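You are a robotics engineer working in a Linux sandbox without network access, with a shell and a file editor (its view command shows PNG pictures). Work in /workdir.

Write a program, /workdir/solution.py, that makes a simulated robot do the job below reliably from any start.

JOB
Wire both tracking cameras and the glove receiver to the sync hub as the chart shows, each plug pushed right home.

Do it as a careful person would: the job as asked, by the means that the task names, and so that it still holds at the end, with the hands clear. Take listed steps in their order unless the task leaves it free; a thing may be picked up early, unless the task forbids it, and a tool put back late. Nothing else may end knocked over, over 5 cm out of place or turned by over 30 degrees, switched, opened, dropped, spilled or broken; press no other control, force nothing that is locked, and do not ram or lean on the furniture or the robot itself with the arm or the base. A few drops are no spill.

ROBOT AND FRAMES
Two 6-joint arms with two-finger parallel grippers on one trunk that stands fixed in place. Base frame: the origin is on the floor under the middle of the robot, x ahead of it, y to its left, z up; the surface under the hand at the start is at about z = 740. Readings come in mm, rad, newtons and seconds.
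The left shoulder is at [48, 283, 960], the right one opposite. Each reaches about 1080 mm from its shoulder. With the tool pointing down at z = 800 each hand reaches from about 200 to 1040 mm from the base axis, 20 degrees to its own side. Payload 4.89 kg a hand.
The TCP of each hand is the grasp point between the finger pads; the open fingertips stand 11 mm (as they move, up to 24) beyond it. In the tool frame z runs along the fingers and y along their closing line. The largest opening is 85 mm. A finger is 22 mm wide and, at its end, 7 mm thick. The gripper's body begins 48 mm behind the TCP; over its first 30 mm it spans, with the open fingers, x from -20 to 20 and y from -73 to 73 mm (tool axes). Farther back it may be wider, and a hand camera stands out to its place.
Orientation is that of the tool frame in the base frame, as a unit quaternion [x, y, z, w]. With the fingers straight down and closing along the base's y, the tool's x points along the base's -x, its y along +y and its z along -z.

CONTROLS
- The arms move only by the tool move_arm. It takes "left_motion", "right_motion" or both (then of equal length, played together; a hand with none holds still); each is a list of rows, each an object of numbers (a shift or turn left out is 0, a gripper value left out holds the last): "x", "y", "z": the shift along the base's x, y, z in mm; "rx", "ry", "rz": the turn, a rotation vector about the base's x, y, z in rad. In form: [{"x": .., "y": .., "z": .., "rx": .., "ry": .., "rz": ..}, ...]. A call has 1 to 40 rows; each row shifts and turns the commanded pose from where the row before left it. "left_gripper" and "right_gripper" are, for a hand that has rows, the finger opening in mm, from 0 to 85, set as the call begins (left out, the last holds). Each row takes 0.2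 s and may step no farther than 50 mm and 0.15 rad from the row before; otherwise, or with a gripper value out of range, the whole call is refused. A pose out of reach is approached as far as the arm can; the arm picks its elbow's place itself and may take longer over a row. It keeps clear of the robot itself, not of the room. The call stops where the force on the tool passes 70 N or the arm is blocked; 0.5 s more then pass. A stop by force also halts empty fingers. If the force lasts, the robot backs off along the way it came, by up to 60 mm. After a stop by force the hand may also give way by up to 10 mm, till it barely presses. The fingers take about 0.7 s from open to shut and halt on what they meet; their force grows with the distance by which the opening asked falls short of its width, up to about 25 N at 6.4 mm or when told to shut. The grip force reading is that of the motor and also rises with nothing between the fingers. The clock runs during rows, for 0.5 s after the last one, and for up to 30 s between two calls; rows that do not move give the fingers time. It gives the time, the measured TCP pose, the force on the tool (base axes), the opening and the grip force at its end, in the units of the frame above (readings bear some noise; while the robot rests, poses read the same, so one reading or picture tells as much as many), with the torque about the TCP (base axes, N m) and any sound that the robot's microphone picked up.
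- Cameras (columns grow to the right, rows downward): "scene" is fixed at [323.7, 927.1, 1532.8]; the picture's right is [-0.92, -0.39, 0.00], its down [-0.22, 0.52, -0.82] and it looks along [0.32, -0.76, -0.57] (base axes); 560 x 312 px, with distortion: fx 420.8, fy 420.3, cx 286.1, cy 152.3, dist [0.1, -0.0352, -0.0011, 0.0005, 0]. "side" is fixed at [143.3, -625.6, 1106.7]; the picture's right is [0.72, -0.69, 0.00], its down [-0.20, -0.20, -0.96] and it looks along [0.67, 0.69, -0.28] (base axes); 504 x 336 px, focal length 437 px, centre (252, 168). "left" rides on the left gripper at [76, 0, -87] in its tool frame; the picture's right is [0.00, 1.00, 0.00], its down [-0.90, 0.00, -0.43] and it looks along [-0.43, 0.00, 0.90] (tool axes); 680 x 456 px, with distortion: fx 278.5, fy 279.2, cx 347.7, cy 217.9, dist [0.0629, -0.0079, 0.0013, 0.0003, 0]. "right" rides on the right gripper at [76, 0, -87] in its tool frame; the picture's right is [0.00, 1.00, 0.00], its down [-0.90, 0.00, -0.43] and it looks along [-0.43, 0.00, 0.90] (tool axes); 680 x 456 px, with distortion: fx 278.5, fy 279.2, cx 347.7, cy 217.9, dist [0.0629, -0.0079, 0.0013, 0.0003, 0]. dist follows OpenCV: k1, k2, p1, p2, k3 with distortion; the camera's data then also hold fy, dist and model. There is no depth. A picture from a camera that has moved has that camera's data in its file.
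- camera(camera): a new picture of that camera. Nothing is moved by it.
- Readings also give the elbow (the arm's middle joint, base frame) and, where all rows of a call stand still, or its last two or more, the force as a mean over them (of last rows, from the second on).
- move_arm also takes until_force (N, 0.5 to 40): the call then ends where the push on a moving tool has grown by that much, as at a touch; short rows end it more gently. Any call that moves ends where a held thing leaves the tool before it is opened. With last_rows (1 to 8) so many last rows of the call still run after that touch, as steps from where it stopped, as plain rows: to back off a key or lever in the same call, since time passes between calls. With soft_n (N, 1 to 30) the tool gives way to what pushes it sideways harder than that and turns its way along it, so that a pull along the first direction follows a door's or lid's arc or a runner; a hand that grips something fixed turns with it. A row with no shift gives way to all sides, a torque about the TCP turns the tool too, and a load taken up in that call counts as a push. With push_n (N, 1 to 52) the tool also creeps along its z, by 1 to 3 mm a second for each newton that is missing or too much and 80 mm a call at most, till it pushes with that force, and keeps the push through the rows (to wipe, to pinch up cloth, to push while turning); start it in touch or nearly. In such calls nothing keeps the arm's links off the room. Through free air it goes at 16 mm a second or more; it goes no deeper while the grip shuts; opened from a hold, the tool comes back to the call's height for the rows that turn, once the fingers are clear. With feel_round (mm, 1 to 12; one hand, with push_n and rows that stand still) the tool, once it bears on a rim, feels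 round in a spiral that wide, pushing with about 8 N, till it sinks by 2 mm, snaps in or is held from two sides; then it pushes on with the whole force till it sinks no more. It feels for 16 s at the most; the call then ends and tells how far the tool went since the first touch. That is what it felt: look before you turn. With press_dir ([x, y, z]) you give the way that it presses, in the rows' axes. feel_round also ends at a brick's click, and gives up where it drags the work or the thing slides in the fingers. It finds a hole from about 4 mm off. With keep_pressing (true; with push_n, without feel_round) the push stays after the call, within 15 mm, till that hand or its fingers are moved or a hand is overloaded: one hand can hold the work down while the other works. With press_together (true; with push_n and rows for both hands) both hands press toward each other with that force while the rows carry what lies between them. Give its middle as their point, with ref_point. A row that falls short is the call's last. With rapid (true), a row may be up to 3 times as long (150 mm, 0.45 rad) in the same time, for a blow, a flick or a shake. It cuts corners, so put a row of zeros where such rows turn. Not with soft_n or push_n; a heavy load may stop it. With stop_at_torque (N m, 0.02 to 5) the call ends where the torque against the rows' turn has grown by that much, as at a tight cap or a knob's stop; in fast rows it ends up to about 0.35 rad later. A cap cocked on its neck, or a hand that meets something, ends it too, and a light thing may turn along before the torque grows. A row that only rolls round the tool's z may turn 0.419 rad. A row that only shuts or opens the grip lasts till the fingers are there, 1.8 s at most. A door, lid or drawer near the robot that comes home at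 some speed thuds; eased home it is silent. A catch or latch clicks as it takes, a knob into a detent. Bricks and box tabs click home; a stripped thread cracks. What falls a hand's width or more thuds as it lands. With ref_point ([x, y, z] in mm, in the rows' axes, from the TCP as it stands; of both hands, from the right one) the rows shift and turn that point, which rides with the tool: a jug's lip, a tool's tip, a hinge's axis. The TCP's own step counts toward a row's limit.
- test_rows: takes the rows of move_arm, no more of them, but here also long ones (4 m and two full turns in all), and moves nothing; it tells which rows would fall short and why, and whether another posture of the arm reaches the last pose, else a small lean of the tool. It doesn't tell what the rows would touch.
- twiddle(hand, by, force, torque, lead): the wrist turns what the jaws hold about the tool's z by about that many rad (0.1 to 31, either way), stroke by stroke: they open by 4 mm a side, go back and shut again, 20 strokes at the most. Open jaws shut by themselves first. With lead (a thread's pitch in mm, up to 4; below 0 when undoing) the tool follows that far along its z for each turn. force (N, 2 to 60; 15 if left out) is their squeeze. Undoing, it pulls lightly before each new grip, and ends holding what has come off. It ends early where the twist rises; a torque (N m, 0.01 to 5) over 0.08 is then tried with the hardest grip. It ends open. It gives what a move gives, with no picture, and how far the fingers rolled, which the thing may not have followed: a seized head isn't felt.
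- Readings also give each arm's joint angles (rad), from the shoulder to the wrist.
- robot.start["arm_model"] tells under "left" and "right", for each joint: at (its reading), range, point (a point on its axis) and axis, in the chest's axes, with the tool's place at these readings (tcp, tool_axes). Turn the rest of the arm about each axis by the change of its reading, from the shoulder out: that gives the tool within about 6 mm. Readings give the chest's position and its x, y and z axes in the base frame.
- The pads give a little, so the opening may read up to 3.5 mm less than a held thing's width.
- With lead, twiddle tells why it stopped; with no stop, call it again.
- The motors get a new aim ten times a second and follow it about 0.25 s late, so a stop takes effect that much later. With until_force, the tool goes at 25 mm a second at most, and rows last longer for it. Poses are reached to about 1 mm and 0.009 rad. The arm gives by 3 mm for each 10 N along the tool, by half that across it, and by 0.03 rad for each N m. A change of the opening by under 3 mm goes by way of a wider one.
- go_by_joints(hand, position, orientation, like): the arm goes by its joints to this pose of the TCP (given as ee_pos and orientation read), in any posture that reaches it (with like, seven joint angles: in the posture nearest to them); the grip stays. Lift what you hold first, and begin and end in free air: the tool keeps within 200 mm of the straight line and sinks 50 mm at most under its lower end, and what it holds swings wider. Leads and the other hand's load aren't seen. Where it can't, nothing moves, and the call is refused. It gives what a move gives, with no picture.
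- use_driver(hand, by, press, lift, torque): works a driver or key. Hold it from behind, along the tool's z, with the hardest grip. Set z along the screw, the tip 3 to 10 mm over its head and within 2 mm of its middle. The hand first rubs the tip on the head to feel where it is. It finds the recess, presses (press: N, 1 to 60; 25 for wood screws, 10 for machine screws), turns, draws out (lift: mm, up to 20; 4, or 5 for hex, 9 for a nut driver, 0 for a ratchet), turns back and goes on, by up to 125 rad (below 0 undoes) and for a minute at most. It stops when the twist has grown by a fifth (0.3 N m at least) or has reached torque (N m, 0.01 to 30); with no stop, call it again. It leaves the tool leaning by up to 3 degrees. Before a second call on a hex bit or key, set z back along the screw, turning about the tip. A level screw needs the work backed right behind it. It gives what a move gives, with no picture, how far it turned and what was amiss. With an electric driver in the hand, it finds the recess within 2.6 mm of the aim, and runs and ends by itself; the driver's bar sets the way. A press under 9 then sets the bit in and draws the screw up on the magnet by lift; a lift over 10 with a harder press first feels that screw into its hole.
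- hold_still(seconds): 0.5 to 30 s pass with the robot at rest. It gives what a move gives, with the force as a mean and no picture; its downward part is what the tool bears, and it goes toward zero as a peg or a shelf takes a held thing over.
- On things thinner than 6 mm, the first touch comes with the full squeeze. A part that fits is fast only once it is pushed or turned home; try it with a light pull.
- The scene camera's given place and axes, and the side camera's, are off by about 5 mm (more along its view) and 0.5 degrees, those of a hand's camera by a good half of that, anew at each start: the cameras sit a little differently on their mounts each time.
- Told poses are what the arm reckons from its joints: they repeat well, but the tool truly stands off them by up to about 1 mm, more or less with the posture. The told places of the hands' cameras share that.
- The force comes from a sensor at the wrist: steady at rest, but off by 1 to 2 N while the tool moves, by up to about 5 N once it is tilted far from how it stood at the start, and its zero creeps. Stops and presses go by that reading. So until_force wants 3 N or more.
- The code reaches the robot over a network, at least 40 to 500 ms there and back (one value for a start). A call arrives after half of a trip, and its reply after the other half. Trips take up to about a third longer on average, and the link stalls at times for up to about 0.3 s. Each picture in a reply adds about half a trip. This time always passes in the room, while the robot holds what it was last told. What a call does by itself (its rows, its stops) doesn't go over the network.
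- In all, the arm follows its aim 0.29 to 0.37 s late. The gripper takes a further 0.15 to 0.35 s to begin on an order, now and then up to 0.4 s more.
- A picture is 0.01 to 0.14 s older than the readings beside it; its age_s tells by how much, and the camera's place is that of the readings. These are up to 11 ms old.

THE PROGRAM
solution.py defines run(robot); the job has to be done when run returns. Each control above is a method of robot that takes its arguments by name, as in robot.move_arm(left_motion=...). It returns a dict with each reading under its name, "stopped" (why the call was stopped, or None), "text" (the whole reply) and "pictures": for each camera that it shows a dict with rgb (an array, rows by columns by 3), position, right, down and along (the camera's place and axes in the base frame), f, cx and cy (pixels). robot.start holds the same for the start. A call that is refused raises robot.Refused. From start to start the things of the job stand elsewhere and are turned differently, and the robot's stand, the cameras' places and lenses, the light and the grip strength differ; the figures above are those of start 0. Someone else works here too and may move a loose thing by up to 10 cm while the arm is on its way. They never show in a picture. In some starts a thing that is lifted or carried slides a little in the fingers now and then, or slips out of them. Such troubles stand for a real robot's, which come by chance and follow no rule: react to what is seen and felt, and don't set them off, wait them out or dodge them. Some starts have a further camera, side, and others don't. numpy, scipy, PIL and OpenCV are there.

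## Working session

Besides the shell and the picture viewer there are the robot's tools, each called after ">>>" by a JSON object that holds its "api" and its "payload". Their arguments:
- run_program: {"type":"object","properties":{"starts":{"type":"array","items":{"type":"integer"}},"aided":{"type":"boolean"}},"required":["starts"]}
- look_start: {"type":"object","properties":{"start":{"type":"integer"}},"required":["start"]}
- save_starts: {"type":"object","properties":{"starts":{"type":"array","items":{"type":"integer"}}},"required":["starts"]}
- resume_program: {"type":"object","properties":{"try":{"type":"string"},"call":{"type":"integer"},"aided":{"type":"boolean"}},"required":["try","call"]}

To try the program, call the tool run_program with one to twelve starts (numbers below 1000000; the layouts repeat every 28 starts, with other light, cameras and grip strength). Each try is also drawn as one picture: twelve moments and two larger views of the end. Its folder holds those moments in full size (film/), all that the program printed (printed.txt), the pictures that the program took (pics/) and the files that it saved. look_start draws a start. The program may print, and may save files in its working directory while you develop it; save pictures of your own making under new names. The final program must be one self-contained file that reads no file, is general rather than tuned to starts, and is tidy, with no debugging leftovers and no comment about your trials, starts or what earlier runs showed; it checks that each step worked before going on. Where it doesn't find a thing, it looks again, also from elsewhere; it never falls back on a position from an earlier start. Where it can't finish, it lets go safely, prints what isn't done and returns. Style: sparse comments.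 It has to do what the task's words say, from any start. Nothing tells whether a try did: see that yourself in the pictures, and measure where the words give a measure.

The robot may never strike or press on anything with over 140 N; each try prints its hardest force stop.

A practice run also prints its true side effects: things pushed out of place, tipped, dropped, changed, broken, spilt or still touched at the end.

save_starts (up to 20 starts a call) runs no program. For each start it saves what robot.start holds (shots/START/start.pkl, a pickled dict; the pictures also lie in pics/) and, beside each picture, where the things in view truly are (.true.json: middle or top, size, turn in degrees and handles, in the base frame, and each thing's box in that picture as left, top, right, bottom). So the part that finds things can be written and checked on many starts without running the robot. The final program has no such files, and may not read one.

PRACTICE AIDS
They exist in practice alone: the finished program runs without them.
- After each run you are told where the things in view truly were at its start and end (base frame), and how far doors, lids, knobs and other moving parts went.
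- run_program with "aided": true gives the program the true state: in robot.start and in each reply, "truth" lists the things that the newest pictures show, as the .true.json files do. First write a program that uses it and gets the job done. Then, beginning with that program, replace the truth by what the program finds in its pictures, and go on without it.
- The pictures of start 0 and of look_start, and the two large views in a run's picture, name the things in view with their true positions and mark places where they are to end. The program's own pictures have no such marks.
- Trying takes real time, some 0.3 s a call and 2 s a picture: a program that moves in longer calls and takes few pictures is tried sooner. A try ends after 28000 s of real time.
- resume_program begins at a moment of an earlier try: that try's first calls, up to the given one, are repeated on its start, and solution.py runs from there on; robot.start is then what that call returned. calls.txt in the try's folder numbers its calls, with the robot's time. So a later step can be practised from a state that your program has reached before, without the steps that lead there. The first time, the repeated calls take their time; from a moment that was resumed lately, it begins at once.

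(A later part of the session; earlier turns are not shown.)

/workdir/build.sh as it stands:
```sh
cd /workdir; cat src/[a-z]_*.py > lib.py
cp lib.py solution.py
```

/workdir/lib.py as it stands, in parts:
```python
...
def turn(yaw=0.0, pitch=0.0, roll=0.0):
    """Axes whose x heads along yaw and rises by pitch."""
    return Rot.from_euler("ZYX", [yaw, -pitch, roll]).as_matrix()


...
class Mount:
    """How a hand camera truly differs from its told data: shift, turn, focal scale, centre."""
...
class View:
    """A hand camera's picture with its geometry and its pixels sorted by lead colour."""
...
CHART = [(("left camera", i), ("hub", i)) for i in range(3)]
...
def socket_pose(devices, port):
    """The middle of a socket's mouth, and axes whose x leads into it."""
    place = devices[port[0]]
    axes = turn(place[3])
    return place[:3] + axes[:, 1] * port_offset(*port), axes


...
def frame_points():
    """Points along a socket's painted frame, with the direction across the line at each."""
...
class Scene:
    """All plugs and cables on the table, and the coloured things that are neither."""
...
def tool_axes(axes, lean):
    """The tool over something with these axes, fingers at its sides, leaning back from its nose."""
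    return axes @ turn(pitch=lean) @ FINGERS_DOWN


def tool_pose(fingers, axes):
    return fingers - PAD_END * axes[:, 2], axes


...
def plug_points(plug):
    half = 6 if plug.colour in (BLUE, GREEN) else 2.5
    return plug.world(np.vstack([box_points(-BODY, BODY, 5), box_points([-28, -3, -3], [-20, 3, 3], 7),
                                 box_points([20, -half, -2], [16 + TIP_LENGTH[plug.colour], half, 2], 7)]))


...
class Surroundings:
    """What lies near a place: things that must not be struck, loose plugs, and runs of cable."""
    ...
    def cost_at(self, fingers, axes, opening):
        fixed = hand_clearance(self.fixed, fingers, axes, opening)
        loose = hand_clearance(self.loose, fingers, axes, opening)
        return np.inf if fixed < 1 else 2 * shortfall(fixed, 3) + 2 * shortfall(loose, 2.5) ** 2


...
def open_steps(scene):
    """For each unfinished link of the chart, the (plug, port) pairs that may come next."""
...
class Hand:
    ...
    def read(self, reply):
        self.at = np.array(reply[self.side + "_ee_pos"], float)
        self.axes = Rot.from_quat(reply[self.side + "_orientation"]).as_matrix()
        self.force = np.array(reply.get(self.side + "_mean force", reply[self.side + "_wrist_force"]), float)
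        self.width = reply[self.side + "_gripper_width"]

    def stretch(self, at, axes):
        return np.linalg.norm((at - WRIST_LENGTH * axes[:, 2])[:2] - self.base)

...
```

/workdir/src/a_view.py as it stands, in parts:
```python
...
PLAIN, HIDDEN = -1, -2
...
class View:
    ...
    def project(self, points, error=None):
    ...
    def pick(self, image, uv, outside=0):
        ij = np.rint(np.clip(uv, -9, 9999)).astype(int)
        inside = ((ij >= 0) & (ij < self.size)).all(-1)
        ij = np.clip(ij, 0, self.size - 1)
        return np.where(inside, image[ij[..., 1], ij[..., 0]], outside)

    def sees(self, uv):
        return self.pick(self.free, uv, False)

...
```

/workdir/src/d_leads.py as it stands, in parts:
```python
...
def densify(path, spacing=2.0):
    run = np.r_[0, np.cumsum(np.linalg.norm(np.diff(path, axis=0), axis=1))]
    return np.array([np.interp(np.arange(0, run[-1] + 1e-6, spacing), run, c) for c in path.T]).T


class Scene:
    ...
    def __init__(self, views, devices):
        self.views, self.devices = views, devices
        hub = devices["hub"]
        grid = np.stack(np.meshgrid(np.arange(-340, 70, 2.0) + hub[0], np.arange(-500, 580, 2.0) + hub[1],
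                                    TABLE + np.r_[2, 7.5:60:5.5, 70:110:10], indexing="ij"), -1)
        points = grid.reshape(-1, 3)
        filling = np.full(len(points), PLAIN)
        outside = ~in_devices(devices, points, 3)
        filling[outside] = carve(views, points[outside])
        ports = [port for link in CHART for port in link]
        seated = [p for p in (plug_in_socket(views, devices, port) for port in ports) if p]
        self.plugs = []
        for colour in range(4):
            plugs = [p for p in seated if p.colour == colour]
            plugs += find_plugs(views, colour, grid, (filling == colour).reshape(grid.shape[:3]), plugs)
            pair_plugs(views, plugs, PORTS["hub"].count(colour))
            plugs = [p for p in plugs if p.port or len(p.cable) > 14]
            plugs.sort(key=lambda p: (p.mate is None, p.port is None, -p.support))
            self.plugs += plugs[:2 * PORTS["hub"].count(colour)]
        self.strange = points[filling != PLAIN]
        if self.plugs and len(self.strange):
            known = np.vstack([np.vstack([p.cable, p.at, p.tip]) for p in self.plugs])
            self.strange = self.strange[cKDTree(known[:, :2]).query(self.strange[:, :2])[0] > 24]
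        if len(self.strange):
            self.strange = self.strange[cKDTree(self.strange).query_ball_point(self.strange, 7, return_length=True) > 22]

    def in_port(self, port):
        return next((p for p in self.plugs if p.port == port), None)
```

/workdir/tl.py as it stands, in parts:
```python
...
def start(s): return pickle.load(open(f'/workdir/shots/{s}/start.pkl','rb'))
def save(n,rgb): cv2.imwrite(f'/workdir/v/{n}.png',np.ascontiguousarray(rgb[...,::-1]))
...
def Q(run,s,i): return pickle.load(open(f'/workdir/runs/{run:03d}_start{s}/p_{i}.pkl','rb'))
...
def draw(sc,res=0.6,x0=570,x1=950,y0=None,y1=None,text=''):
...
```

```bash
cd /workdir && cat src/e_plan.py src/z_dev.py tl.py t5.py t6.py
```

```text
# ---------------------------------------------------------------- planning

FINGERS_DOWN = np.diag([-1.0, 1.0, -1.0])
FINGER_HALF_WIDTH = 11.0
REACH, WRIST_LENGTH = 900.0, 242.0
PAD_END = fingertip(15)


def tool_axes(axes, lean):
    """The tool over something with these axes, fingers at its sides, leaning back from its nose."""
    return axes @ turn(pitch=lean) @ FINGERS_DOWN


def tool_pose(fingers, axes):
    return fingers - PAD_END * axes[:, 2], axes


def box_points(low, high, spacing):
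    lines = [np.linspace(a, b, int((b - a) / spacing) + 2) for a, b in zip(low, high)]
    points = np.stack(np.meshgrid(*lines), -1).reshape(-1, 3)
    return points[((points == low) | (points == high)).any(1)]


def plug_points(plug):
    half = 6 if plug.colour in (BLUE, GREEN) else 2.5
    return plug.world(np.vstack([box_points(-BODY, BODY, 5), box_points([-28, -3, -3], [-20, 3, 3], 7),
                                 box_points([20, -half, -2], [16 + TIP_LENGTH[plug.colour], half, 2], 7)]))


def fixed_points(devices):
    """Points on the devices, their lenses and aerial, and on the chart behind them."""
    parts, top = [], DEVICE_HEIGHT - SOCKET_HEIGHT
    for name, place in devices.items():
        depth, half = DEVICE_SIZE[name]
        local = [box_points([0, -half, -SOCKET_HEIGHT], [depth, half, top], 7)]
        if name == "hub":
            sheet = box_points([0, -320, 0], [0.1, 170, 330], 25) @ turn(pitch=-0.4).T
            local.append(sheet + [depth, 0, -SOCKET_HEIGHT])
        elif name == "glove receiver":
            local.append(box_points([35, -4, top], [50, 4, top + 90], 10))
        else:
            local.append(box_points([25, -22, top], [70, 22, top + 32], 10))
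        parts.append(place[:3] + np.vstack(local) @ turn(place[3]).T)
    return np.vstack(parts)


def hand_clearance(points, fingers, axes, opening):
    """How far the nearest point keeps from the hand and from its way in; below zero it is struck."""
    if not len(points):
        return 99.0
    x, y, z = ((points - fingers) @ axes).T
    wide = np.interp(-z, [36, 44, 78, 90], [FINGER_HALF_WIDTH, 20, 20, 42])
    thick = np.minimum(opening / 2 + np.interp(-z, [3, 7, 35, 42, 75], [7.5, 13.5, 14, 27, 60]), 75)
    camera = np.sqrt((x - 80) ** 2 + y ** 2 + np.maximum(z + PAD_END + 95, 0) ** 2) - 30
    return min(np.maximum(np.maximum(np.abs(x) - wide, np.abs(y) - thick), z).min(), camera.min())


def jaw_clearance(points, fingers, axes, opening):
    """How far each cable point keeps from under and between the fingers."""
    x, y, z = ((points - fingers) @ axes).T
    return np.maximum(np.maximum(np.abs(x) - FINGER_HALF_WIDTH, np.abs(y) - opening / 2 - 5), z + 1) - CABLE_RADIUS


def shortfall(clearance, wanted):
    return max(0.0, wanted - clearance) / wanted


class Surroundings:
    """What lies near a place: things that must not be struck, loose plugs, and runs of cable."""

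    def __init__(self, scene, plug, centre, own=(0, 45)):
        def near(points, radius):
            return points[np.linalg.norm(points[:, :2] - centre[:2], axis=1) < radius]

        others = [p for p in scene.plugs if p is not plug]
        self.fixed = near(np.vstack([fixed_points(scene.devices), scene.strange[::3]]
                                    + [plug_points(p) for p in others if p.port]), 170)
        self.loose = near(np.vstack([np.zeros((0, 3))] + [plug_points(p) for p in others if not p.port]), 100)
        self.runs = []
        cables = [densify(plug.cable)] + [densify(p.cable) for i, p in enumerate(others)
                                          if p.mate is not plug and p.mate not in others[:i]]
        for k, cable in enumerate(cables):
            wanted = np.linalg.norm(cable[:, :2] - centre[:2], axis=1) < 90
            if k == 0:
                wanted[max(0, own[0] // 2):own[1] // 2] = False
            labels, count = ndimage.label(wanted)
            self.runs += [cable[labels == i + 1] for i in range(count)]

    def cost_at(self, fingers, axes, opening):
        fixed = hand_clearance(self.fixed, fingers, axes, opening)
        loose = hand_clearance(self.loose, fingers, axes, opening)
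        return np.inf if fixed < 1 else 2 * shortfall(fixed, 3) + 2 * shortfall(loose, 2.5) ** 2


class Grasp:
    """The fingertips come down on the first point of way, and shut at its last."""

    def __init__(self, cost, hand, axes, opening, way):
        self.cost, self.hand, self.axes, self.opening, self.way = cost, hand, axes, opening, np.array(way)


def ways_in(plug, fingers, axes, lean):
    """Ways to a grasp: straight down, or brushing a cable off the plug, along it or sideways."""
    ahead, left, up = (axes @ FINGERS_DOWN @ turn(pitch=lean).T).T
    yield 0.0, [fingers]
    for shift in (10, 16, 22, 30, 38, 48, -10, -16, -24):
        start = fingers + shift * ahead
        start[2] = max(start[2], fingers[2])
        yield 1.5 + abs(shift) * (0.04 if shift > 0 else 0.15), [start, fingers]
    for shift in (0, 18, 32, 42, -20, -30):
        low = fingers + shift * ahead
        low[2] = max(low[2], fingers[2])
        along, _, height = (low - plug.at) @ np.c_[ahead, left, up]
        top = BODY[2] if abs(along) < 28 else 5.0
        high = low + up * max(0, top + 1.0 + FINGER_HALF_WIDTH * np.sin(abs(lean)) - height)
        for side in (-32, -26, -20, -14, -9, 9, 14, 20, 26, 32):
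            cost = 2.0 + 0.05 * abs(side) + abs(shift) * (0.02 if shift > 0 else 0.04)
            yield cost, [high + side * left, high] + ([low] if shift else []) + [fingers]


def way_cost(around, way, axes, opening):
    path = np.vstack([densify(np.array(way), 4), way[-1]])
    cost = 0.0
    for run in around.runs:
        gaps = np.array([jaw_clearance(run, point, axes, opening) for point in path])
        cost += 1.5 * shortfall(gaps[0].min(), 3) ** 2
        if gaps[0].min() < -2.5:
            return np.inf
        touched = np.flatnonzero(gaps.min(1) < -1.5)
        if len(touched) and touched[0] > 0:
            # A cable is brushed away only if the finger's side meets it, not its end.
            first = touched[0]
            if abs(unit(path[first] - path[first - 1])[2]) > 0.8:
                return np.inf
            last = min(first + 1, len(path) - 1)
            height = (-(run - path[first]) @ axes[:, 2])[(gaps[first] < 0) | (gaps[last] < 0)].max()
            cost += 0.5 + 2 * shortfall(height, 2.5) ** 2
    return cost + max(around.cost_at(point, axes, opening) for point in path[::-2])


def plan_grasp(scene, plug, hands, goal, tried):
    """The best grip on a plug's body by a hand that also reaches the goal, or None."""
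    around = Surroundings(scene, plug, plug.at)
    _, dip, roll = Rot.from_matrix(plug.axes).as_euler("ZYX")
    roll = (roll + np.pi / 4) % (np.pi / 2) - np.pi / 4
    flat = plug.at[2] < TABLE + BODY[2] + 0.8 and abs(roll) < 0.2
    roll = 0.0 if flat or abs(roll) < 0.08 else np.clip(roll, -0.45, 0.45)
    frame = turn(plug.yaw, 0.0 if abs(dip) < 0.03 else np.clip(-dip, -0.6, 0.5), roll)
    options = []
    for lean, lean_cost in ((0.12, 0), (0.26, 0.3), (0.4, 1.2)):
        axes = tool_axes(frame, lean)
        poses = tool_pose(plug.at, axes), tool_pose(goal[0] - 12 * goal[1][:, 0], tool_axes(goal[1], lean))
        hand = min(hands, key=lambda h: max(h.stretch(*pose) for pose in poses))
        if max(hand.stretch(*pose) for pose in poses) > REACH:
            continue
        for along, along_cost in ((-2, 0), (1, 0.5), (-6, 0.5), (-10, 2.0)):
            for height, height_cost in ((1.6, 0), (5.0, 0.8 + 3 * lean)):
                for opening, opening_cost in ((25, 0), (21, 0.4), (19, 1.2)):
                    fingers = plug.at + frame @ [along, 0, height + FINGER_HALF_WIDTH * np.sin(lean) - BODY[2]]
                    sag = FINGER_HALF_WIDTH * abs(axes[2, 0]) + (opening / 2 + 7) * abs(axes[2, 1])
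                    fingers[2] = max(fingers[2], TABLE + 1.6 + sag)
                    options.append((lean_cost + along_cost + height_cost + opening_cost, hand, lean, fingers, opening))
    best = Grasp(25.0, None, None, None, [])
    for base, hand, lean, fingers, opening in sorted(options, key=lambda o: o[0]):
        axes = tool_axes(frame, lean)
        floor = base + around.cost_at(fingers, axes, opening)
        for extra, way in ways_in(plug, fingers, axes, lean):
            if floor + extra >= best.cost or hand.stretch(*tool_pose(way[0], axes)) > REACH:
                continue
            cost = base + extra + way_cost(around, way, axes, opening)
            cost += sum(4 / (1 + (np.linalg.norm(way[0] - start) / 5) ** 2) for start in tried)
            if cost < best.cost:
                best = Grasp(cost, hand, axes, opening, way)
    return best if best.hand else None


def plugged_shape(devices, link):
    """Roughly how a lead will lie once both its ends are in."""
    (a, axes_a), (b, axes_b) = (socket_pose(devices, port) for port in link)
    ends = a - 44 * axes_a[:, 0], b - 44 * axes_b[:, 0]
    t = np.linspace(0, 1, 60)[:, None]
    for pull in range(60, 260, 5):
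        curve = ((1 - t) ** 3 * ends[0] + 3 * t * (1 - t) ** 2 * (ends[0] - pull * axes_a[:, 0])
                 + 3 * t * t * (1 - t) * (ends[1] - pull * axes_b[:, 0]) + t ** 3 * ends[1])
        if np.linalg.norm(np.diff(curve, axis=0), axis=1).sum() > CABLE_LENGTH - 8:
            break
    return densify(np.vstack([a, curve, b]), 4)


def covering(shape, plug):
    """How badly a plugged lead would bar the way to a loose plug."""
    distance = np.linalg.norm((shape - plug.at)[:, :2], axis=1)
    from_plugs = min(distance[:14].min(), distance[-14:].min())
    return 4 * np.clip((30 - distance.min()) / 15, 0, 1) + 20 * np.clip((42 - from_plugs) / 10, 0, 1)


def is_left_end(plug):
    way = np.vstack([-plug.axes[:, 0], np.diff(plug.cable[:-1], axis=0), plug.mate.axes[:, 0]])
    bend = wrap(np.diff(np.arctan2(way[:, 1], way[:, 0]))).sum()
    return bend > 0 if abs(bend) > 0.8 else plug.at[1] > plug.mate.at[1]


def open_steps(scene):
    """For each unfinished link of the chart, the (plug, port) pairs that may come next."""
    steps = {}
    for colour in range(4):
        empty = []
        for link in (link for link in CHART if PORTS[link[0][0]][link[0][1]] == colour):
            ends = [scene.in_port(port) for port in link]
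            if not any(ends):
                empty.append(link)
            elif not all(ends):
                mate = (ends[0] or ends[1]).mate
                if mate and not mate.port:
                    steps[link] = [(mate, link[ends.index(None)])]
        loose = [p for p in scene.plugs if p.colour == colour and p.mate and not p.port and not p.mate.port]
        lefts = [p if is_left_end(p) else p.mate for i, p in enumerate(loose) if p.mate not in loose[:i]]

        def distance(pairs):
            return sum(np.sum((p.at - socket_pose(scene.devices, link[0])[0]) ** 2) for link, p in pairs)

        pairings = [list(zip(e, p)) for e in permutations(empty) for p in permutations(lefts)]
        for link, plug in min(pairings, key=distance):
            steps[link] = [(plug, link[0]), (plug.mate, link[1])]
    return steps


def choose_step(scene, hands, tried):
    """The (plug, port, grasp) to do next: easy to grip, and leaving the other plugs uncovered."""
    steps = open_steps(scene)
    links = list(steps)
    shapes = {link: plugged_shape(scene.devices, link) for link in links}
    harm = np.array([[sum(covering(shapes[a], p) for p, _ in steps[b]) for b in links] for a in links])
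    later = np.full(len(links), np.inf)
    for order in permutations(range(len(links))) if links else ():
        later[order[0]] = min(later[order[0]], np.triu(harm[np.ix_(order, order)], 1).sum())
    options = []
    for link, cost in zip(links, later):
        for plug, port in steps[link]:
            way = np.linalg.norm(plug.at - socket_pose(scene.devices, port)[0])
            options.append((cost - later.min() + (3 + way / 60 if len(steps[link]) == 2 else 0), plug, port))
    best = (np.inf, None)
    for cost, plug, port in sorted(options, key=lambda o: o[0]):
        if cost < best[0]:
            grasp = plan_grasp(scene, plug, hands, socket_pose(scene.devices, port), tried)
            cost += grasp.cost if grasp else 25
            if cost < best[0]:
                best = (cost, (plug, port, grasp))
    return best[1]


def plan_drag(scene, plug, hands, tried):
    """A grip on a plug's cable and a shift that draws the plug into the open, or None."""
    cable, around = densify(plug.cable), Surroundings(scene, plug, plug.at)
    clutter = np.vstack([around.fixed] + [np.vstack([densify(p.cable), p.at, p.tip]) for p in scene.plugs
                                          if p is not plug and p is not plug.mate])
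    clutter = cKDTree(clutter[:, :2])
    best = (np.inf, None)
    for k in range(7, min(len(cable) - 4, 70), 3):
        ahead = unit((cable[k - 3] - cable[k + 3]) * [1, 1, 0])
        frame = turn(np.arctan2(ahead[1], ahead[0]))
        axes = tool_axes(frame if ahead[0] > -0.2 else frame @ turn(np.pi), 0.0)
        fingers = np.r_[cable[k, :2], max(TABLE + 0.8, cable[k, 2] - 5)]
        hand = min(hands, key=lambda h: h.stretch(*tool_pose(fingers, axes)))
        near = Surroundings(scene, plug, fingers, own=(2 * k - 30, 2 * k + 30))
        grip = k / 15 + way_cost(near, [fingers], axes, 14)
        grip += sum(4 / (1 + (np.linalg.norm(fingers - start) / 8) ** 2) for start in tried)
        for back in (0, 25, 45, 70):
            for side in (-50, -30, 0, 30, 50):
                shift = frame @ [-back, side, 0]
                end = plug.at + frame @ [-back, side * np.exp(-k / 25), 0]
                cost = grip + np.hypot(back, side) / 40 + 12 * shortfall(clutter.query(end[:2])[0], 38)
                if cost >= best[0] or not (back or side):
                    continue
                slack = CABLE_LENGTH - 2 * k - 30 - np.linalg.norm(fingers + shift - cable[-1])
                if (plug.mate and plug.mate.port and slack < 0) or end[0] < scene.devices["hub"][0] - 220:
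                    continue
                path = [fingers + share * shift for share in np.linspace(0, 1, 6)]
                if all(hand.stretch(*tool_pose(point, axes)) < REACH for point in path):
                    cost += min(6, max(near.cost_at(point, axes, 4) for point in path))
                    if cost < best[0] and all(hand_clearance(near.fixed, point, axes, 14) > 2 for point in path):
                        best = (cost, (Grasp(cost, hand, axes, 14, [fingers]), shift))
    return best[1]


import pickle, time, collections
np.set_printoptions(precision=2, suppress=True, linewidth=250)
_S = dict(calls=0, pics=0, log=None, t0=time.time(), scenes=[], held=[], count=collections.Counter())


class Spy:
    def __init__(self, robot):
        self._r, self.start, self.Refused = robot, robot.start, robot.Refused

    def __getattr__(self, name):
        def call(**kw):
            r = getattr(self._r, name)(**kw)
            _S["calls"] += 1
            if name == "camera":
                r["pictures"][kw["camera"]]["id"] = (_S["pics"], kw["camera"])
                _S["pics"] += 1
            return r
        return call


_init = View.__init__
def _view_init(self, picture, mount, opening):
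    _init(self, picture, mount, opening)
    self.id, self.opening = picture.get("id"), opening
View.__init__ = _view_init


def note(*a):
    if _S["log"] is None:
        _S["log"] = open("log.txt", "w", buffering=1)
    if str(a[0]).isupper():
        _S["count"][a[0] + (":" + str(a[1]) if a[0] == "SETBACK" else "")] += 1
    a = [round(float(x), 2) if isinstance(x, float) else x for x in a]
    print(("[%d %ds] " % (_S["calls"], time.time() - _S["t0"]) + " ".join(map(str, a))).replace("\n", "").replace("array", "").replace("     ", ""), file=_S["log"])


def note_move(hand, reply, n):
    extra = [l for l in reply["text"].split("\n") if not l.startswith(("left_", "right_", "chest", "t:", "right joints", "left joints"))]
    if n == 1 or extra or np.linalg.norm(hand.at - hand.aim[0]) > 2.5:
        note("   mv", hand.side[0], hand.at, hand.at - hand.aim[0], "F", hand.force, "w", hand.width, [e[:110] for e in extra] or "")


def note_held(view, prior, plug):
    _S["held"].append((view.id, view.opening, view.mount.error, prior.colour, prior.at, prior.axes, plug.at, plug.axes))
    note("  fit", len(_S["held"]) - 1, view.id, "d", (plug.at - prior.at) @ prior.axes, np.degrees(Rot.from_matrix(prior.axes.T @ plug.axes).as_rotvec()), "in tool", (plug.at - view.tool_at) @ view.tool_axes, plug.support)


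def note_frames(view, devices):
    marks = [(n, measure_frames(view, n, devices[n], 3)) for n in devices]
    marks = [m for m in marks if m[1]]
    if marks:
        f = least_squares(lambda x: np.concatenate([frame_misses(view, m, devices[n] + np.r_[x, 0]) for n, m in marks] + [x]), np.zeros(3), loss="soft_l1", f_scale=0.3)
        note("  frames", f.x, len(f.fun))


def note_scene(job, scene):
    _S["scenes"].append(dict(call=_S["calls"], views=[(v.id, v.opening, v.mount.error) for v in scene.views], devices=scene.devices,
                             hands=[(h.mount.error, h.devices) for h in job.hands], tried=list(job.tried), strange=scene.strange,
                             plugs=[dict(colour=p.colour, at=p.at, axes=p.axes, port=p.port, gap=p.gap, cable=p.cable, support=p.support, doubt=p.doubt,
                                         mate=scene.plugs.index(p.mate) if p.mate in scene.plugs else None) for p in scene.plugs]))
    pickle.dump({k: _S[k] for k in ("scenes", "held")}, open("state.pkl", "wb"))
    note("SCENE", len(_S["scenes"]) - 1, "plugs", len(scene.plugs), "unpaired", sum(p.mate is None for p in scene.plugs), "gaps", np.array([p.gap for p in scene.plugs if p.port]))


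def note_end():
    print(dict(_S["count"]), "real %ds" % (time.time() - _S["t0"]))
import numpy as np, cv2, pickle, json
def proj(p,P):
    P=np.asarray(P,float)-p['position']
    z=P@p['along']; x=P@p['right']/z; y=P@p['down']/z
    k1,k2,p1,p2,k3=p.get('dist',np.zeros(5))
    r2=x*x+y*y; g=1+k1*r2+k2*r2*r2+k3*r2**3
    xd=x*g+2*p1*x*y+p2*(r2+2*x*x); yd=y*g+p1*(r2+2*y*y)+2*p2*x*y
    u=p['f']*xd+p['cx']; v=p.get('fy',p['f'])*yd+p['cy']
    bad=(z<=1)|(r2>3.5)
    return np.where(bad,-1e4,u),np.where(bad,-1e4,v)
def ortho(p,x0,x1,y0,y1,z,res=1.0):
    X,Y=np.meshgrid(np.arange(x1,x0,-res),np.arange(y1,y0,-res),indexing='ij')
    u,v=proj(p,np.dstack([X,Y,np.full_like(X,z,dtype=float)]))
    return cv2.remap(p['rgb'],u.astype('f4'),v.astype('f4'),cv2.INTER_CUBIC)
def start(s): return pickle.load(open(f'/workdir/shots/{s}/start.pkl','rb'))
def save(n,rgb): cv2.imwrite(f'/workdir/v/{n}.png',np.ascontiguousarray(rgb[...,::-1]))
def grid(ims,n):
    ims=list(ims)
    while len(ims)%n: ims.append(np.zeros_like(ims[0]))
    return np.vstack([np.hstack(ims[i:i+n]) for i in range(0,len(ims),n)])
def P(run,i):
    import glob
    return pickle.load(open(glob.glob(f'/workdir/runs/{run:03d}_*')[0]+f'/p_{i}.pkl','rb'))
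def face(p,x,y0,y1,z0,z1,res):
    Z,Y=np.meshgrid(np.arange(z1,z0,-res),np.arange(y1,y0,-res),indexing='ij')
    u,v=proj(p,np.dstack([np.full_like(Z,x,dtype=float),Y,Z]))
    return cv2.remap(p['rgb'],u.astype('f4'),v.astype('f4'),cv2.INTER_CUBIC)
def gam(im,g=0.6): return (255*(im/255.)**g).astype('uint8')
def Q(run,s,i): return pickle.load(open(f'/workdir/runs/{run:03d}_start{s}/p_{i}.pkl','rb'))
def show(v,q,size=300,half=None):
    import lib
    c=v.project(q.at); half=half or max(20,np.abs(v.project([q.tip,q.tail])-c).max()*1.2); k=size/2/half
    im=gam(cv2.warpAffine(v.rgb,np.array([[k,0,size/2-k*c[0]],[0,k,size/2-k*c[1]]]),(size,size),flags=cv2.INTER_CUBIC),.75)
    T=lambda uv:tuple(np.rint((uv-c)*k+size/2).astype(int).tolist())
    for uv in q.outline(v)[1]: cv2.circle(im,T(uv),1,(255,255,255),-1)
    for uv in q.edges(v,2.5)[1]: cv2.circle(im,T(uv),1,(255,0,255),-1)
    cv2.circle(im,T(v.project(q.tip)),2,(0,255,255),-1)
    return im
import lib as _l
_oi=_l.View.__init__
def _ni(s,p,*a,**k): _oi(s,p,*a,**k); s.rgb=p['rgb']
_l.View.__init__=_ni
np.set_printoptions(precision=2,suppress=True,linewidth=200)
COL=[(60,120,255),(255,230,0),(255,40,40),(0,255,90)]
def draw(sc,res=0.6,x0=570,x1=950,y0=None,y1=None,text=''):
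    Yh=sc.devices['hub'][1]; y0=Yh-460 if y0 is None else y0; y1=Yh+560 if y1 is None else y1
    X,Y=np.meshgrid(np.arange(x1,x0,-res),np.arange(y1,y0,-res),indexing='ij'); G=np.dstack([X,Y,X*0+746])
    im=np.zeros(X.shape+(3,),'f4'); best=np.full(X.shape,1e9)
    for v in sc.views:
        uv=v.project(G); d=np.where(v.sees(uv),np.linalg.norm(G-v.told_at,axis=-1),2e9); m=d<best
        im[m]=v.warp(v.rgb,uv)[m]; best[m]=d[m]
    im=gam(im.astype('uint8'),.8)
    T=lambda p:(int((y1-p[1])/res),int((x1-p[0])/res))
    for q in getattr(sc,'strange',[]): cv2.circle(im,T(q),0,(255,0,255),-1)
    for p in sc.plugs:
        c=p.world([(-16,-7.5,0),(16,-7.5,0),(25,0,0),(16,7.5,0),(-16,7.5,0)])
        cv2.polylines(im,[np.array([T(q) for q in c])],True,(255,255,255) if p.mate else (255,0,255),1)
        for q in p.cable: cv2.circle(im,T(q),int(1+(q[2]-742)/5),COL[p.colour] if q[2]>745.5 else (0,0,0),1)
        cv2.putText(im,'%d'%(p.support*100)+('/%.1f'%p.gap if p.port else ''),T(p.tip+[6,12,0]),0,.35,(0,255,255),1)
    cv2.putText(im,text,(5,im.shape[0]-8),0,.6,(255,255,0),2)
    return im
from tl import *
from lib import *
import time
ims=[]
for s in (0,4,8,19):
    M={h:Mount() for h in 'LR'}; D={}
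    V={h:[View(Q(4,s,h+str(i)),M[h],85) for i in range(9)] for h in 'LR'}
    r=find_devices(V['L'][:3]+V['R'][:3])
    for h in 'LR':
        d=calibrate(V[h][1:],M[h],r); print(s,h,M[h].error[:3],{n[0]:v[:3] for n,v in d.items()}); D.update(d)
    V=[View(Q(4,s,h+str(i)),M[h],85) for i in range(3) for h in 'LR']
    t=time.time(); sc=Scene(V,D); print(time.time()-t,len(sc.plugs))
    print([(p.colour,round(p.at[2]-740,1).item(),round(float(p.doubt),2),int(np.linalg.norm(np.diff(p.cable,axis=0),axis=1).sum())) for p in sc.plugs])
    ims.append(draw(sc,1.05))
g=grid(ims,2)
p=Q(4,19,'R2'); a=p['rgb'].copy(); a[~View(p,M['R'],85).free,0]+=60
M['R'].error=pickle.load(open('cal4.pkl','rb'))[0,'R'][0]; p=Q(5,0,'c0'); b=p['rgb'].copy(); b[~View(p,M['R'],15).free,0]+=60
lo=np.zeros((256,g.shape[1],3),'uint8'); lo[:,:1360]=np.hstack([a,b])[200:]
save('a',np.vstack([g,lo]))
from tl import *
from lib import *
import time
hands=[Hand(h,start(0)) for h in('left','right')]
for s in (0,4,8,19):
    M={h:Mount() for h in 'LR'}; D={}
    cal=pickle.load(open('cal4.pkl','rb'))
    for h in 'LR': M[h].error=cal[s,h][0]; D.update(cal[s,h][1])
    V=[View(Q(4,s,h+str(i)),M[h],85) for i in range(3) for h in 'LR']
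    t=time.time(); sc=Scene(V,D); print(time.time()-t,len(sc.plugs),len(sc.strange))
    for l,st in open_steps(sc).items():
        for p,port in st:
            t=time.time(); g=plan_grasp(sc,p,hands,socket_pose(D,port),[])
            if not g or g.cost>.5: print(p.colour,p.at,port,g and (g.hand.side,round(g.cost,1),g.opening,((g.way-p.at)@turn(p.yaw)).round(1).tolist()),round(time.time()-t,1))
    t=time.time(); p,port,g=choose_step(sc,hands,[]); print('first',p.at,port,time.time()-t)
    t=time.time(); d=plan_drag(sc,p,hands,[]); print(d[0].way,d[1],time.time()-t)
```

```bash
cd /workdir && cat src/f_robot.py
```

```text
# ---------------------------------------------------------------- the robot

OPEN, LET_GO = 85.0, 21.0
SAFE_HEIGHT = TABLE + 150
CARRY_HEIGHT = TABLE + 54
STANDOFF = 5.0


class Setback(Exception):
    """A step went otherwise than planned; the table has to be looked at again."""


class Hand:
    def __init__(self, side, start):
        self.side, self.sign = side, 1 if side == "left" else -1
        self.mount, self.devices = Mount(), {}
        self.base = np.array(start["arm_model"][side]["point"][0][:2])
        self.read(start)
        self.aim = self.at, self.axes

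    def read(self, reply):
        self.at = np.array(reply[self.side + "_ee_pos"], float)
        self.axes = Rot.from_quat(reply[self.side + "_orientation"]).as_matrix()
        self.force = np.array(reply.get(self.side + "_mean force", reply[self.side + "_wrist_force"]), float)
        self.width = reply[self.side + "_gripper_width"]

    def stretch(self, at, axes):
        return np.linalg.norm((at - WRIST_LENGTH * axes[:, 2])[:2] - self.base)

    def rows(self, poses, step):
        rows, (at, axes) = [], self.aim
        for to, to_axes in poses:
            change = np.r_[to - at, Rot.from_matrix(to_axes @ axes.T).as_rotvec()]
            count = int(max(np.linalg.norm(change[:3]) / step, np.linalg.norm(change[3:]) / 0.14)) + 1
            rows += [change / count] * count
            at, axes = to, to_axes
        return rows


class Job:
    def __init__(self, robot):
        self.robot = robot
        self.hands = [Hand(side, robot.start) for side in ("left", "right")]
        self.devices, self.middle, self.tried = {}, np.array([880.0, 0.0]), []

    def move(self, paths, step=45.0, opening=None, rest=0, loaded=False, **options):
        """Moves hands through lists of poses. Unless loaded, the next move starts from the measured pose."""
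        rows = {hand: hand.rows(poses, step) for hand, poses in paths.items()}
        count = max(max(len(r) for r in rows.values()) + rest, 1)
        for first in range(0, count, 40):
            arguments = dict(options)
            for hand, own in rows.items():
                own = (own + [np.zeros(6)] * count)[first:min(first + 40, count)]
                arguments[hand.side + "_motion"] = [dict(zip(("x", "y", "z", "rx", "ry", "rz"), row.tolist()))
                                                    for row in own]
                if opening is not None:
                    arguments[hand.side + "_gripper"] = float(opening)
            reply = self.robot.move_arm(**arguments)
            if reply["stopped"]:
                break
        for hand, poses in paths.items():
            hand.read(reply)
            hand.aim = poses[-1] if poses else hand.aim
            note_move(hand, reply, len(paths))  # DEV
            if reply["stopped"] or not loaded:
                hand.aim = hand.at, hand.axes
        return reply

    def look(self, hand):
        picture = self.robot.camera(camera=hand.side)["pictures"][hand.side]
        return View(picture, hand.mount, hand.width)

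    def overview(self, variant=0):
        """Pictures of the whole table from four places a hand; each variant uses other places."""
        views = []
        nudge = np.array([np.sin(2.1 * variant) * 30, np.sin(1.3 * variant) * 45, np.sin(0.8 * variant) * 25])
        places = [(-75, 350), (-250, 330), (-250, 150), (-75, 110)]
        if self.hands[0].at[1] + self.hands[1].at[1] < 2 * self.middle[1]:
            places.reverse()
        for x, y in places:
            at = np.r_[self.middle + [x, y], TABLE + 215] + nudge
            self.move({h: [(at - [0, 220 * (1 - h.sign), 0], FINGERS_DOWN)] for h in self.hands}, opening=OPEN, rest=1)
            views += [self.look(hand) for hand in self.hands]
        return views

    def park(self, hand):
        return np.r_[self.middle + [-170, 370 * hand.sign], TABLE + 215], FINGERS_DOWN

    def survey(self):
        """Finds the devices, and calibrates each hand's camera on their socket frames."""
        for variant in range(4):
            rough = find_devices(self.overview(variant))
            if "hub" in rough:
                self.middle = rough["hub"][:2]
            if len(rough) < len(PORTS):
                continue
            views = {hand: [] for hand in self.hands}
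            self.move({hand: [self.park(hand)] for hand in self.hands})
            for left, right, back, height, yaw, lean, roll in (
                    (210, -300, 100, 135, 0, 0.05, 0), (250, -310, 75, 85, -0.45, 0.3, 0),
                    (190, -225, 65, 70, 0, 0.45, 0), (140, -250, 80, 90, 0.45, 0.25, 0),
                    (160, -190, 75, 100, 0, 0.15, 0.3), (55, -320, 65, 70, 0, 0.3, 0), (270, -65, 65, 70, 0, 0.3, 0)):
                poses = {}
                for hand, y in zip(self.hands, (left, right)):
                    row = turn(rough["hub"][3])
                    at = np.r_[self.middle, TABLE + height] + row @ [-back, y, 0]
                    poses[hand] = [(at, row @ turn(yaw * hand.sign, lean, roll * hand.sign) @ FINGERS_DOWN)]
                self.move(poses, rest=2)
                for hand in self.hands:
                    views[hand].append(self.look(hand))
            self.move({hand: [(np.r_[hand.at[:2], SAFE_HEIGHT], hand.axes)] for hand in self.hands})
            found = [calibrate(views[hand], hand.mount, rough) for hand in self.hands]
            note("calibrated", [h.mount.error for h in self.hands], found)  # DEV
            if all("hub" in f for f in found) and all(name in found[0] or name in found[1] for name in PORTS):
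                self.devices = {name: np.mean([f[name] for f in found if name in f], 0) for name in PORTS}
                for hand, own in zip(self.hands, found):
                    hand.devices = {**self.devices, **own}
                self.middle = self.devices["hub"][:2]
                return True
        return False

    def hover(self, grasp):
        """Brings the hand over a grasp and the other hand out of its way."""
        hand, axes = grasp.hand, grasp.axes
        other = self.hands[1 - self.hands.index(hand)]
        at = tool_pose(grasp.way[-1], axes)[0]
        at = at - axes[:, 2] * max(35, TABLE + 56 - grasp.way[-1][2])
        self.move({hand: [(np.r_[at[:2], SAFE_HEIGHT], axes), (at, axes)], other: [self.park(other)]},
                  opening=grasp.opening, rest=2)

    def take(self, grasp, shift=0):
        hand, axes = grasp.hand, grasp.axes
        poses = [tool_pose(point + shift, axes) for point in grasp.way]
        above = poses[0][0] - axes[:, 2] * (hand.at[2] - poses[0][0][2])
        self.move({hand: [(above, axes)] + poses}, step=5, until_force=6)
        if np.linalg.norm(hand.at - poses[-1][0]) > 3.5:
            raise Setback("the fingers met something on the way in")
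        self.move({hand: []}, opening=0, rest=3)

    def withdraw(self, hand):
        """Lets go, low over the table if something is still carried, and rises."""
        self.move({hand: []}, opening=max(LET_GO, hand.width + 4), rest=3)
        axes = hand.axes
        clear = hand.at - axes[:, 2] * max(0, TABLE + 85 - hand.at[2])
        self.move({hand: [(clear, axes), (np.r_[clear[:2], max(clear[2], SAFE_HEIGHT)], axes)]}, step=20)

    def held_plug(self, hand, colour, grip, spread):
        """Finds the plug between the fingers; grip is its expected pose in the tool's axes."""
        view = self.look(hand)
        prior = Plug(colour, view.tool_at + view.tool_axes @ grip[0], view.tool_axes @ grip[1])
        plug = fit_plug(prior, [view], spread, (4, 3, 2, 2))
        if plug.support < 0.85:
            starts = [(x, 0, z, 0, dip, 0) for x in (-8, -4, 0, 4, 8) for z in (-3, 1) for dip in (-0.25, 0, 0.25)]
            slid = max((fit_plug(prior, [view], [6, 0.7, 4, 0.02, 0.25, 0.02], (6, 4, 3, 2, 2), s) for s in starts),
                       key=lambda p: p.support - 0.004 * np.linalg.norm(p.tip - prior.tip))
            plug = slid if slid.support > plug.support + 0.08 else plug
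        note_held(view, prior, plug)  # DEV
        if plug.support < 0.45:
            raise Setback("no plug is seen between the fingers")
        return view, plug, ((plug.at - view.tool_at) @ view.tool_axes, view.tool_axes.T @ plug.axes)

    def pick(self, plug, grasp):
        """Grips a plug and gives its pose in the tool's axes."""
        hand = grasp.hand
        self.hover(grasp)
        view = self.look(hand)
        seen = fit_plug(plug, [view], [2, 2, 0.4, 0.02, 0.02, 0.05])
        note_held(view, plug, seen)  # DEV
        if seen.support < 0.5 or np.linalg.norm(seen.tip - plug.tip) > 4:
            raise Setback("the plug is no longer where it was")
        self.take(grasp, (seen.at - plug.at) * [1, 1, 0])
        if not 12.5 < hand.width < 16.8:
            raise Setback("the fingers did not shut on the plug alone")
        at, nose = (seen.at - hand.at) @ hand.axes * [1, 0, 1], unit(seen.axes[:, 0] @ hand.axes * [1, 0, 1])
        grip = at, np.c_[nose, [0, 1, 0], np.cross(nose, [0, 1, 0])]
        return self.held_plug(hand, plug.colour, grip, [2, 1, 0.4, 0.01, 0.015, 0.01])[2]

    def carry(self, hand, colour, grip, port):
        """Lifts the plug over everything and brings its tip before the socket."""
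        mouth, socket = socket_pose(hand.devices, port)
        axes = socket @ grip[1].T
        tip = grip[0] + grip[1][:, 0] * (BODY[0] + TIP_LENGTH[colour])
        ready = mouth - STANDOFF * socket[:, 0] - axes @ tip
        before = ready - 7 * socket[:, 0]
        height = max(ready[2] + CARRY_HEIGHT - mouth[2], hand.at[2] + 10)
        poses = [(np.r_[(hand.at - 3 * hand.axes @ grip[1][:, 0])[:2], height], hand.axes)]
        beyond = (poses[0][0] - before) @ socket[:, 0]
        if beyond > 0:
            poses.append((poses[0][0] - (beyond + 5) * socket[:, 0], hand.axes))
        poses += [(np.r_[before[:2], height], axes), (before, axes), (ready, axes)]
        reply = self.move({hand: poses}, step=14, until_force=8, rest=2)
        if hand.width < 12:
            raise Setback("the plug slipped out")
        if reply["stopped"] or np.linalg.norm(hand.at - ready) > 4:
            raise Setback("the lead was held back")

    def push(self, hand, plug, mouth, socket):
        """Pushes a held plug, its tip lined up or entered, to the bottom. Tells whether it went home."""
        way, origin, zero = socket[:, 0], hand.at, hand.force
        travel = (mouth - plug.at) @ way - BODY[0]
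        snapped = False
        for extra in (4.5, 7.5):
            reply = self.move({hand: [(hand.aim[0] + way * (travel + extra - (hand.aim[0] - origin) @ way),
                                       hand.aim[1])]}, step=2, rest=2, loaded=True)
            snapped = snapped or "snap" in reply["text"]
            if snapped and (zero - hand.force) @ way > 10 or reply["stopped"]:
                break
        self.move({hand: [(hand.aim[0] - way * ((hand.aim[0] - hand.at) @ way - 1), hand.aim[1])]}, loaded=True)
        return snapped

    def insert(self, hand, colour, grip, port):
        mouth, socket = socket_pose(hand.devices, port)
        way = socket[:, 0]
        for left, up in ((0, 0), (0, 0), (0, -1.5), (0, 1.5), (1.5, 0), (-1.5, 0), (0, -3), (0, 3)):
            for _ in range(3):
                view, plug, grip = self.held_plug(hand, colour, grip, [0.4, 0.3, 0.25, 0.01, 0.01, 0.01])
                note_frames(view, hand.devices)  # DEV
                if plug.axes[:, 0] @ way > np.cos(0.035) and np.linalg.norm(mouth - STANDOFF * way - plug.tip) < 3:
                    break
                swing = socket @ plug.axes.T
                self.move({hand: [(mouth - STANDOFF * way + swing @ (hand.at - plug.tip), swing @ hand.axes)]},
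                          step=3, rest=2)
            error = mouth + socket @ [0, left, up] - plug.tip
            gap, origin, zero = error @ way, view.tool_at, hand.force
            lined_up = hand.aim[0] + error
            self.move({hand: [(lined_up - 2 * way, hand.axes), (lined_up + 4.5 * way, hand.axes)]},
                      step=1.5, rest=2, loaded=True)
            depth, force = (hand.at - origin) @ way - gap, (zero - hand.force) @ way
            note("entered", depth, force, "side", hand.at - origin - error, hand.force - zero)  # DEV
            if hand.width < 12:
                raise Setback("the plug slipped out")
            if depth > 1.7 and force < 11:
                plug.at = plug.at + hand.at - origin
                return self.push(hand, plug, mouth, socket)
            self.move({hand: [(lined_up - STANDOFF * way, hand.aim[1])]}, step=3, rest=2)
        raise Setback("the plug does not enter its socket")

    def plug_in(self, plug, port, grasp):
        hand = grasp.hand
        grip = self.pick(plug, grasp)
        self.carry(hand, plug.colour, grip, port)
        snapped = self.insert(hand, plug.colour, grip, port)
        note("SNAP" if snapped else "NOSNAP", port)  # DEV
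        return snapped

    def push_home(self, plug, grasp):
        hand = grasp.hand
        grip = self.pick(plug, grasp)
        held = Plug(plug.colour, hand.at + hand.axes @ grip[0], plug.axes)
        self.push(hand, held, *socket_pose(hand.devices, plug.port))

    def drag(self, grasp, shift):
        hand = grasp.hand
        self.hover(grasp)
        self.take(grasp)
        start = hand.at
        self.move({hand: [(start + 4 * UP, hand.axes), (start + shift + 4 * UP, hand.axes)]}, step=10, until_force=7)

    def work(self):
        """Looks, does the best next step, and looks again, until all is wired. Gives what is left."""
        pressed, variant, fruitless = set(), 0, 0
        for _ in range(60):
            scene = Scene(self.overview(variant), self.devices)
            note_scene(self, scene)  # DEV
            pressed = {port for port in pressed if scene.in_port(port) and scene.in_port(port).gap < 1.6}
            proud = [p for p in scene.plugs if p.port and p.port not in pressed]
            left = [link for link in CHART if not all(port in pressed for port in link)
                    or scene.in_port(link[0]).mate is not scene.in_port(link[1])]
            if not left or fruitless > 10:
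                break
            fruitless += 1
            grasp = None
            try:
                if proud:
                    grasp = plan_grasp(scene, proud[0], self.hands, socket_pose(self.devices, proud[0].port), self.tried)
                    if grasp:
                        note("PUSH HOME", proud[0].port, proud[0].gap)  # DEV
                        self.push_home(proud[0], grasp)
                        pressed.add(proud[0].port)
                if not grasp:
                    step = choose_step(scene, self.hands, self.tried)
                    if not step:
                        raise Setback("no loose end is found")
                    plug, port, grasp = step
                    note("STEP", COLOUR_NAMES[plug.colour], plug.at, round(np.degrees(plug.yaw)), port, grasp and (grasp.hand.side, round(float(grasp.cost), 1), grasp.opening, (grasp.way - plug.at) @ turn(plug.yaw)))  # DEV
                    if grasp and grasp.cost < 12:
                        if self.plug_in(plug, port, grasp):
                            pressed.add(port)
                        fruitless = 0
                    else:
                        grasp, shift = plan_drag(scene, plug, self.hands, self.tried) or (None, None)
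                        if not grasp:
                            raise Setback("the plug cannot be reached")
                        note("DRAG", grasp.way, shift, grasp.cost)  # DEV
                        self.tried.append(grasp.way[0])
                        self.drag(grasp, shift)
            except Setback as setback:
                note("SETBACK", setback)  # DEV
                variant += 1
                if grasp:
                    self.tried.append(grasp.way[0])
            if grasp:
                self.withdraw(grasp.hand)
        return left


def run(robot):
    robot = Spy(robot)  # DEV
    job = Job(robot)
    left = job.work() if job.survey() else CHART
    for a, b in left:
        print(f"Not done: the {COLOUR_NAMES[PORTS[a[0]][a[1]]]} lead from the {a[0]} to the {b[0]}.")
    if not left:
        print("All seven leads are plugged in.")
    note_end()  # DEV
```

```bash
cd /workdir && sh build.sh && cat > t7.py <<'E'
from tl import *
from lib import *
import time
hands=[Hand(h,start(0)) for h in('left','right')]
print([h.base for h in hands])
ims=[]
for s in (0,4):
    M={h:Mount() for h in 'LR'}; D={}
    cal=pickle.load(open('cal4.pkl','rb'))
    for h in 'LR': M[h].error=cal[s,h][0]; D.update(cal[s,h][1])
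    V=[View(Q(4,s,h+str(i)),M[h],85) for i in range(3) for h in 'LR']
    t=time.time(); sc=Scene(V,D); print(time.time()-t,len(sc.plugs),len(sc.strange))
    print(np.unique(sc.strange[:,2],return_counts=True))
    ims.append(draw(sc,0.9))
    for l,st in open_steps(sc).items():
        for p,port in st:
            ax=tool_axes(turn(p.yaw),.12); g=socket_pose(D,port)
            poses = tool_pose(p.at, ax), tool_pose(g[0] - 12 * g[1][:, 0], tool_axes(g[1], .12))
            print(p.colour,p.at,[int(max(h.stretch(*q) for q in poses)) for h in hands], Surroundings(sc,p,p.at).cost_at(p.at-[0,0,4],ax,25))
save('a',np.vstack(ims))
E
python t7.py
```

```text
[array([ 60., 420.]), array([  60., -420.])]
5.846432447433472 14 4895
(array([742. , 747.5, 753. , 758.5, 764. , 769.5, 775. , 780.5, 786. , 791.5, 797. , 810. , 820. , 830. , 840. ]), array([214, 327, 392, 467, 458, 475, 482, 447, 399, 416, 335, 167, 104, 118,  94]))
0 [757.81 282.45 747.07] [818, 1028] 0.0
0 [732.51 237.12 747.31] [860, 946] 0.0
0 [778.29 -38.06 747.72] [907, 892] inf
0 [780.46 -90.01 747.98] [1002, 828] inf
1 [853.21 188.02 747.57] [827, 1005] inf
1 [825.14 144.02 747.22] [874, 939] inf
1 [ 762.92 -130.33  747.1 ] [924, 877] 0.0
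1 [ 777.95 -180.46  747.37] [1024, 819] 0.0
2 [797.72  61.95 747.71] [838, 984] inf
2 [815.54  13.08 747.81] [890, 909] inf
2 [ 871.29 -193.83  747.29] [991, 862] 0.0
2 [ 870.43 -246.03  747.36] [1047, 811] 0.0
5.3633739948272705 12 4093
(array([742. , 747.5, 753. , 758.5, 764. , 769.5, 775. , 780.5, 786. , 791.5, 797. , 810. , 820. , 830. , 840. ]), array([189, 356, 432, 464, 429, 420, 459, 401, 332, 288, 187,  72,  32,  13,  19]))
0 [787.24  20.74 746.38] [884, 916] inf
0 [803.47 -28.99 746.11] [973, 844] inf
1 [775.95 215.22 746.98] [814, 1037] 0.0
1 [752.92 168.49 746.92] [855, 954] 0.0
1 [837.6  -73.81 746.75] [900, 899] 0.0
1 [ 840.43 -125.99  746.77] [994, 833] 0.0
2 [840.8  150.83 746.8 ] [822, 1014] inf
2 [854.29 100.39 746.67] [869, 935] inf
2 [ 817.01 -176.09  747.22] [937, 883] 0.0
2 [ 791.49 -230.82  747.48] [1016, 823] 0.0
3 [ 746.49 -211.4   747.78] [936, 868] 0.0
3 [ 740.3  -265.69  747.35] [1065, 807] 0.0
```

View /workdir/v/a.png

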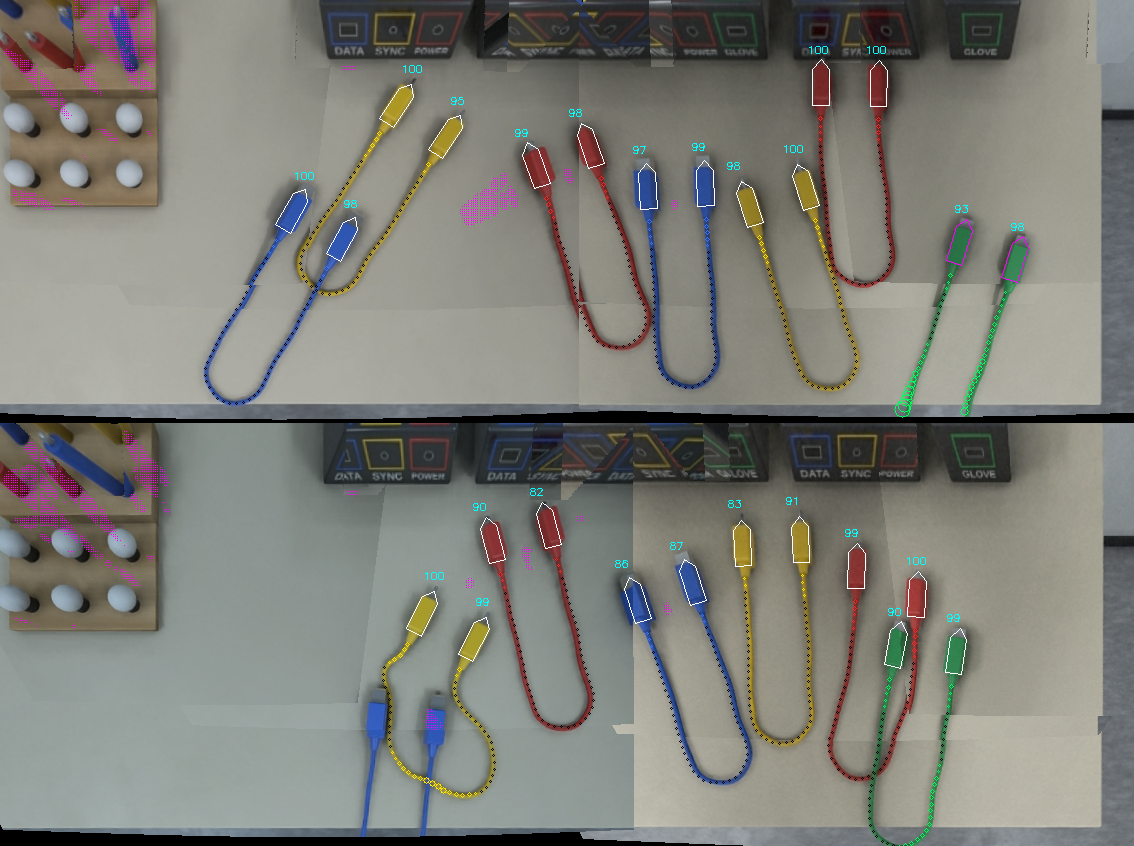

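```bash
cd /workdir && python - <<'E'
import re
p='src/d_leads.py'; s=open(p).read()
old=s[s.index("        self.strange = points[filling != PLAIN]"):s.index("    def in_port")]
new='''        self.strange = self.unexplained(points[filling != PLAIN])

    def unexplained(self, points):
        """Those coloured points that two pictures show clear of every known lead and socket frame."""
        known = [socket_pose(self.devices, port) for link in CHART for port in link]
        known = [mouth + frame_points()[0] @ axes.T for mouth, axes in known]
        known = np.vstack(known + [np.vstack([densify(p.cable), plug_points(p)]) for p in self.plugs])
        points = points[cKDTree(known[:, :2]).query(points[:, :2])[0] > 16]
        votes = np.zeros(len(points))
        for view in self.views:
            uv = view.project(points)
            coloured = view.sees(uv) & (view.pick(view.label, uv, PLAIN) != PLAIN)
            votes += coloured & (cKDTree(view.project(known)).query(uv)[0] > 6)
        points = points[votes >= 2]
        return points[cKDTree(points).query_ball_point(points, 7, return_length=True) > 22]

'''
s=s.replace(old,new); open(p,'w').write(s)
E
sh build.sh && python t7.py 2>&1 | grep -c inf
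```

```text
1
```

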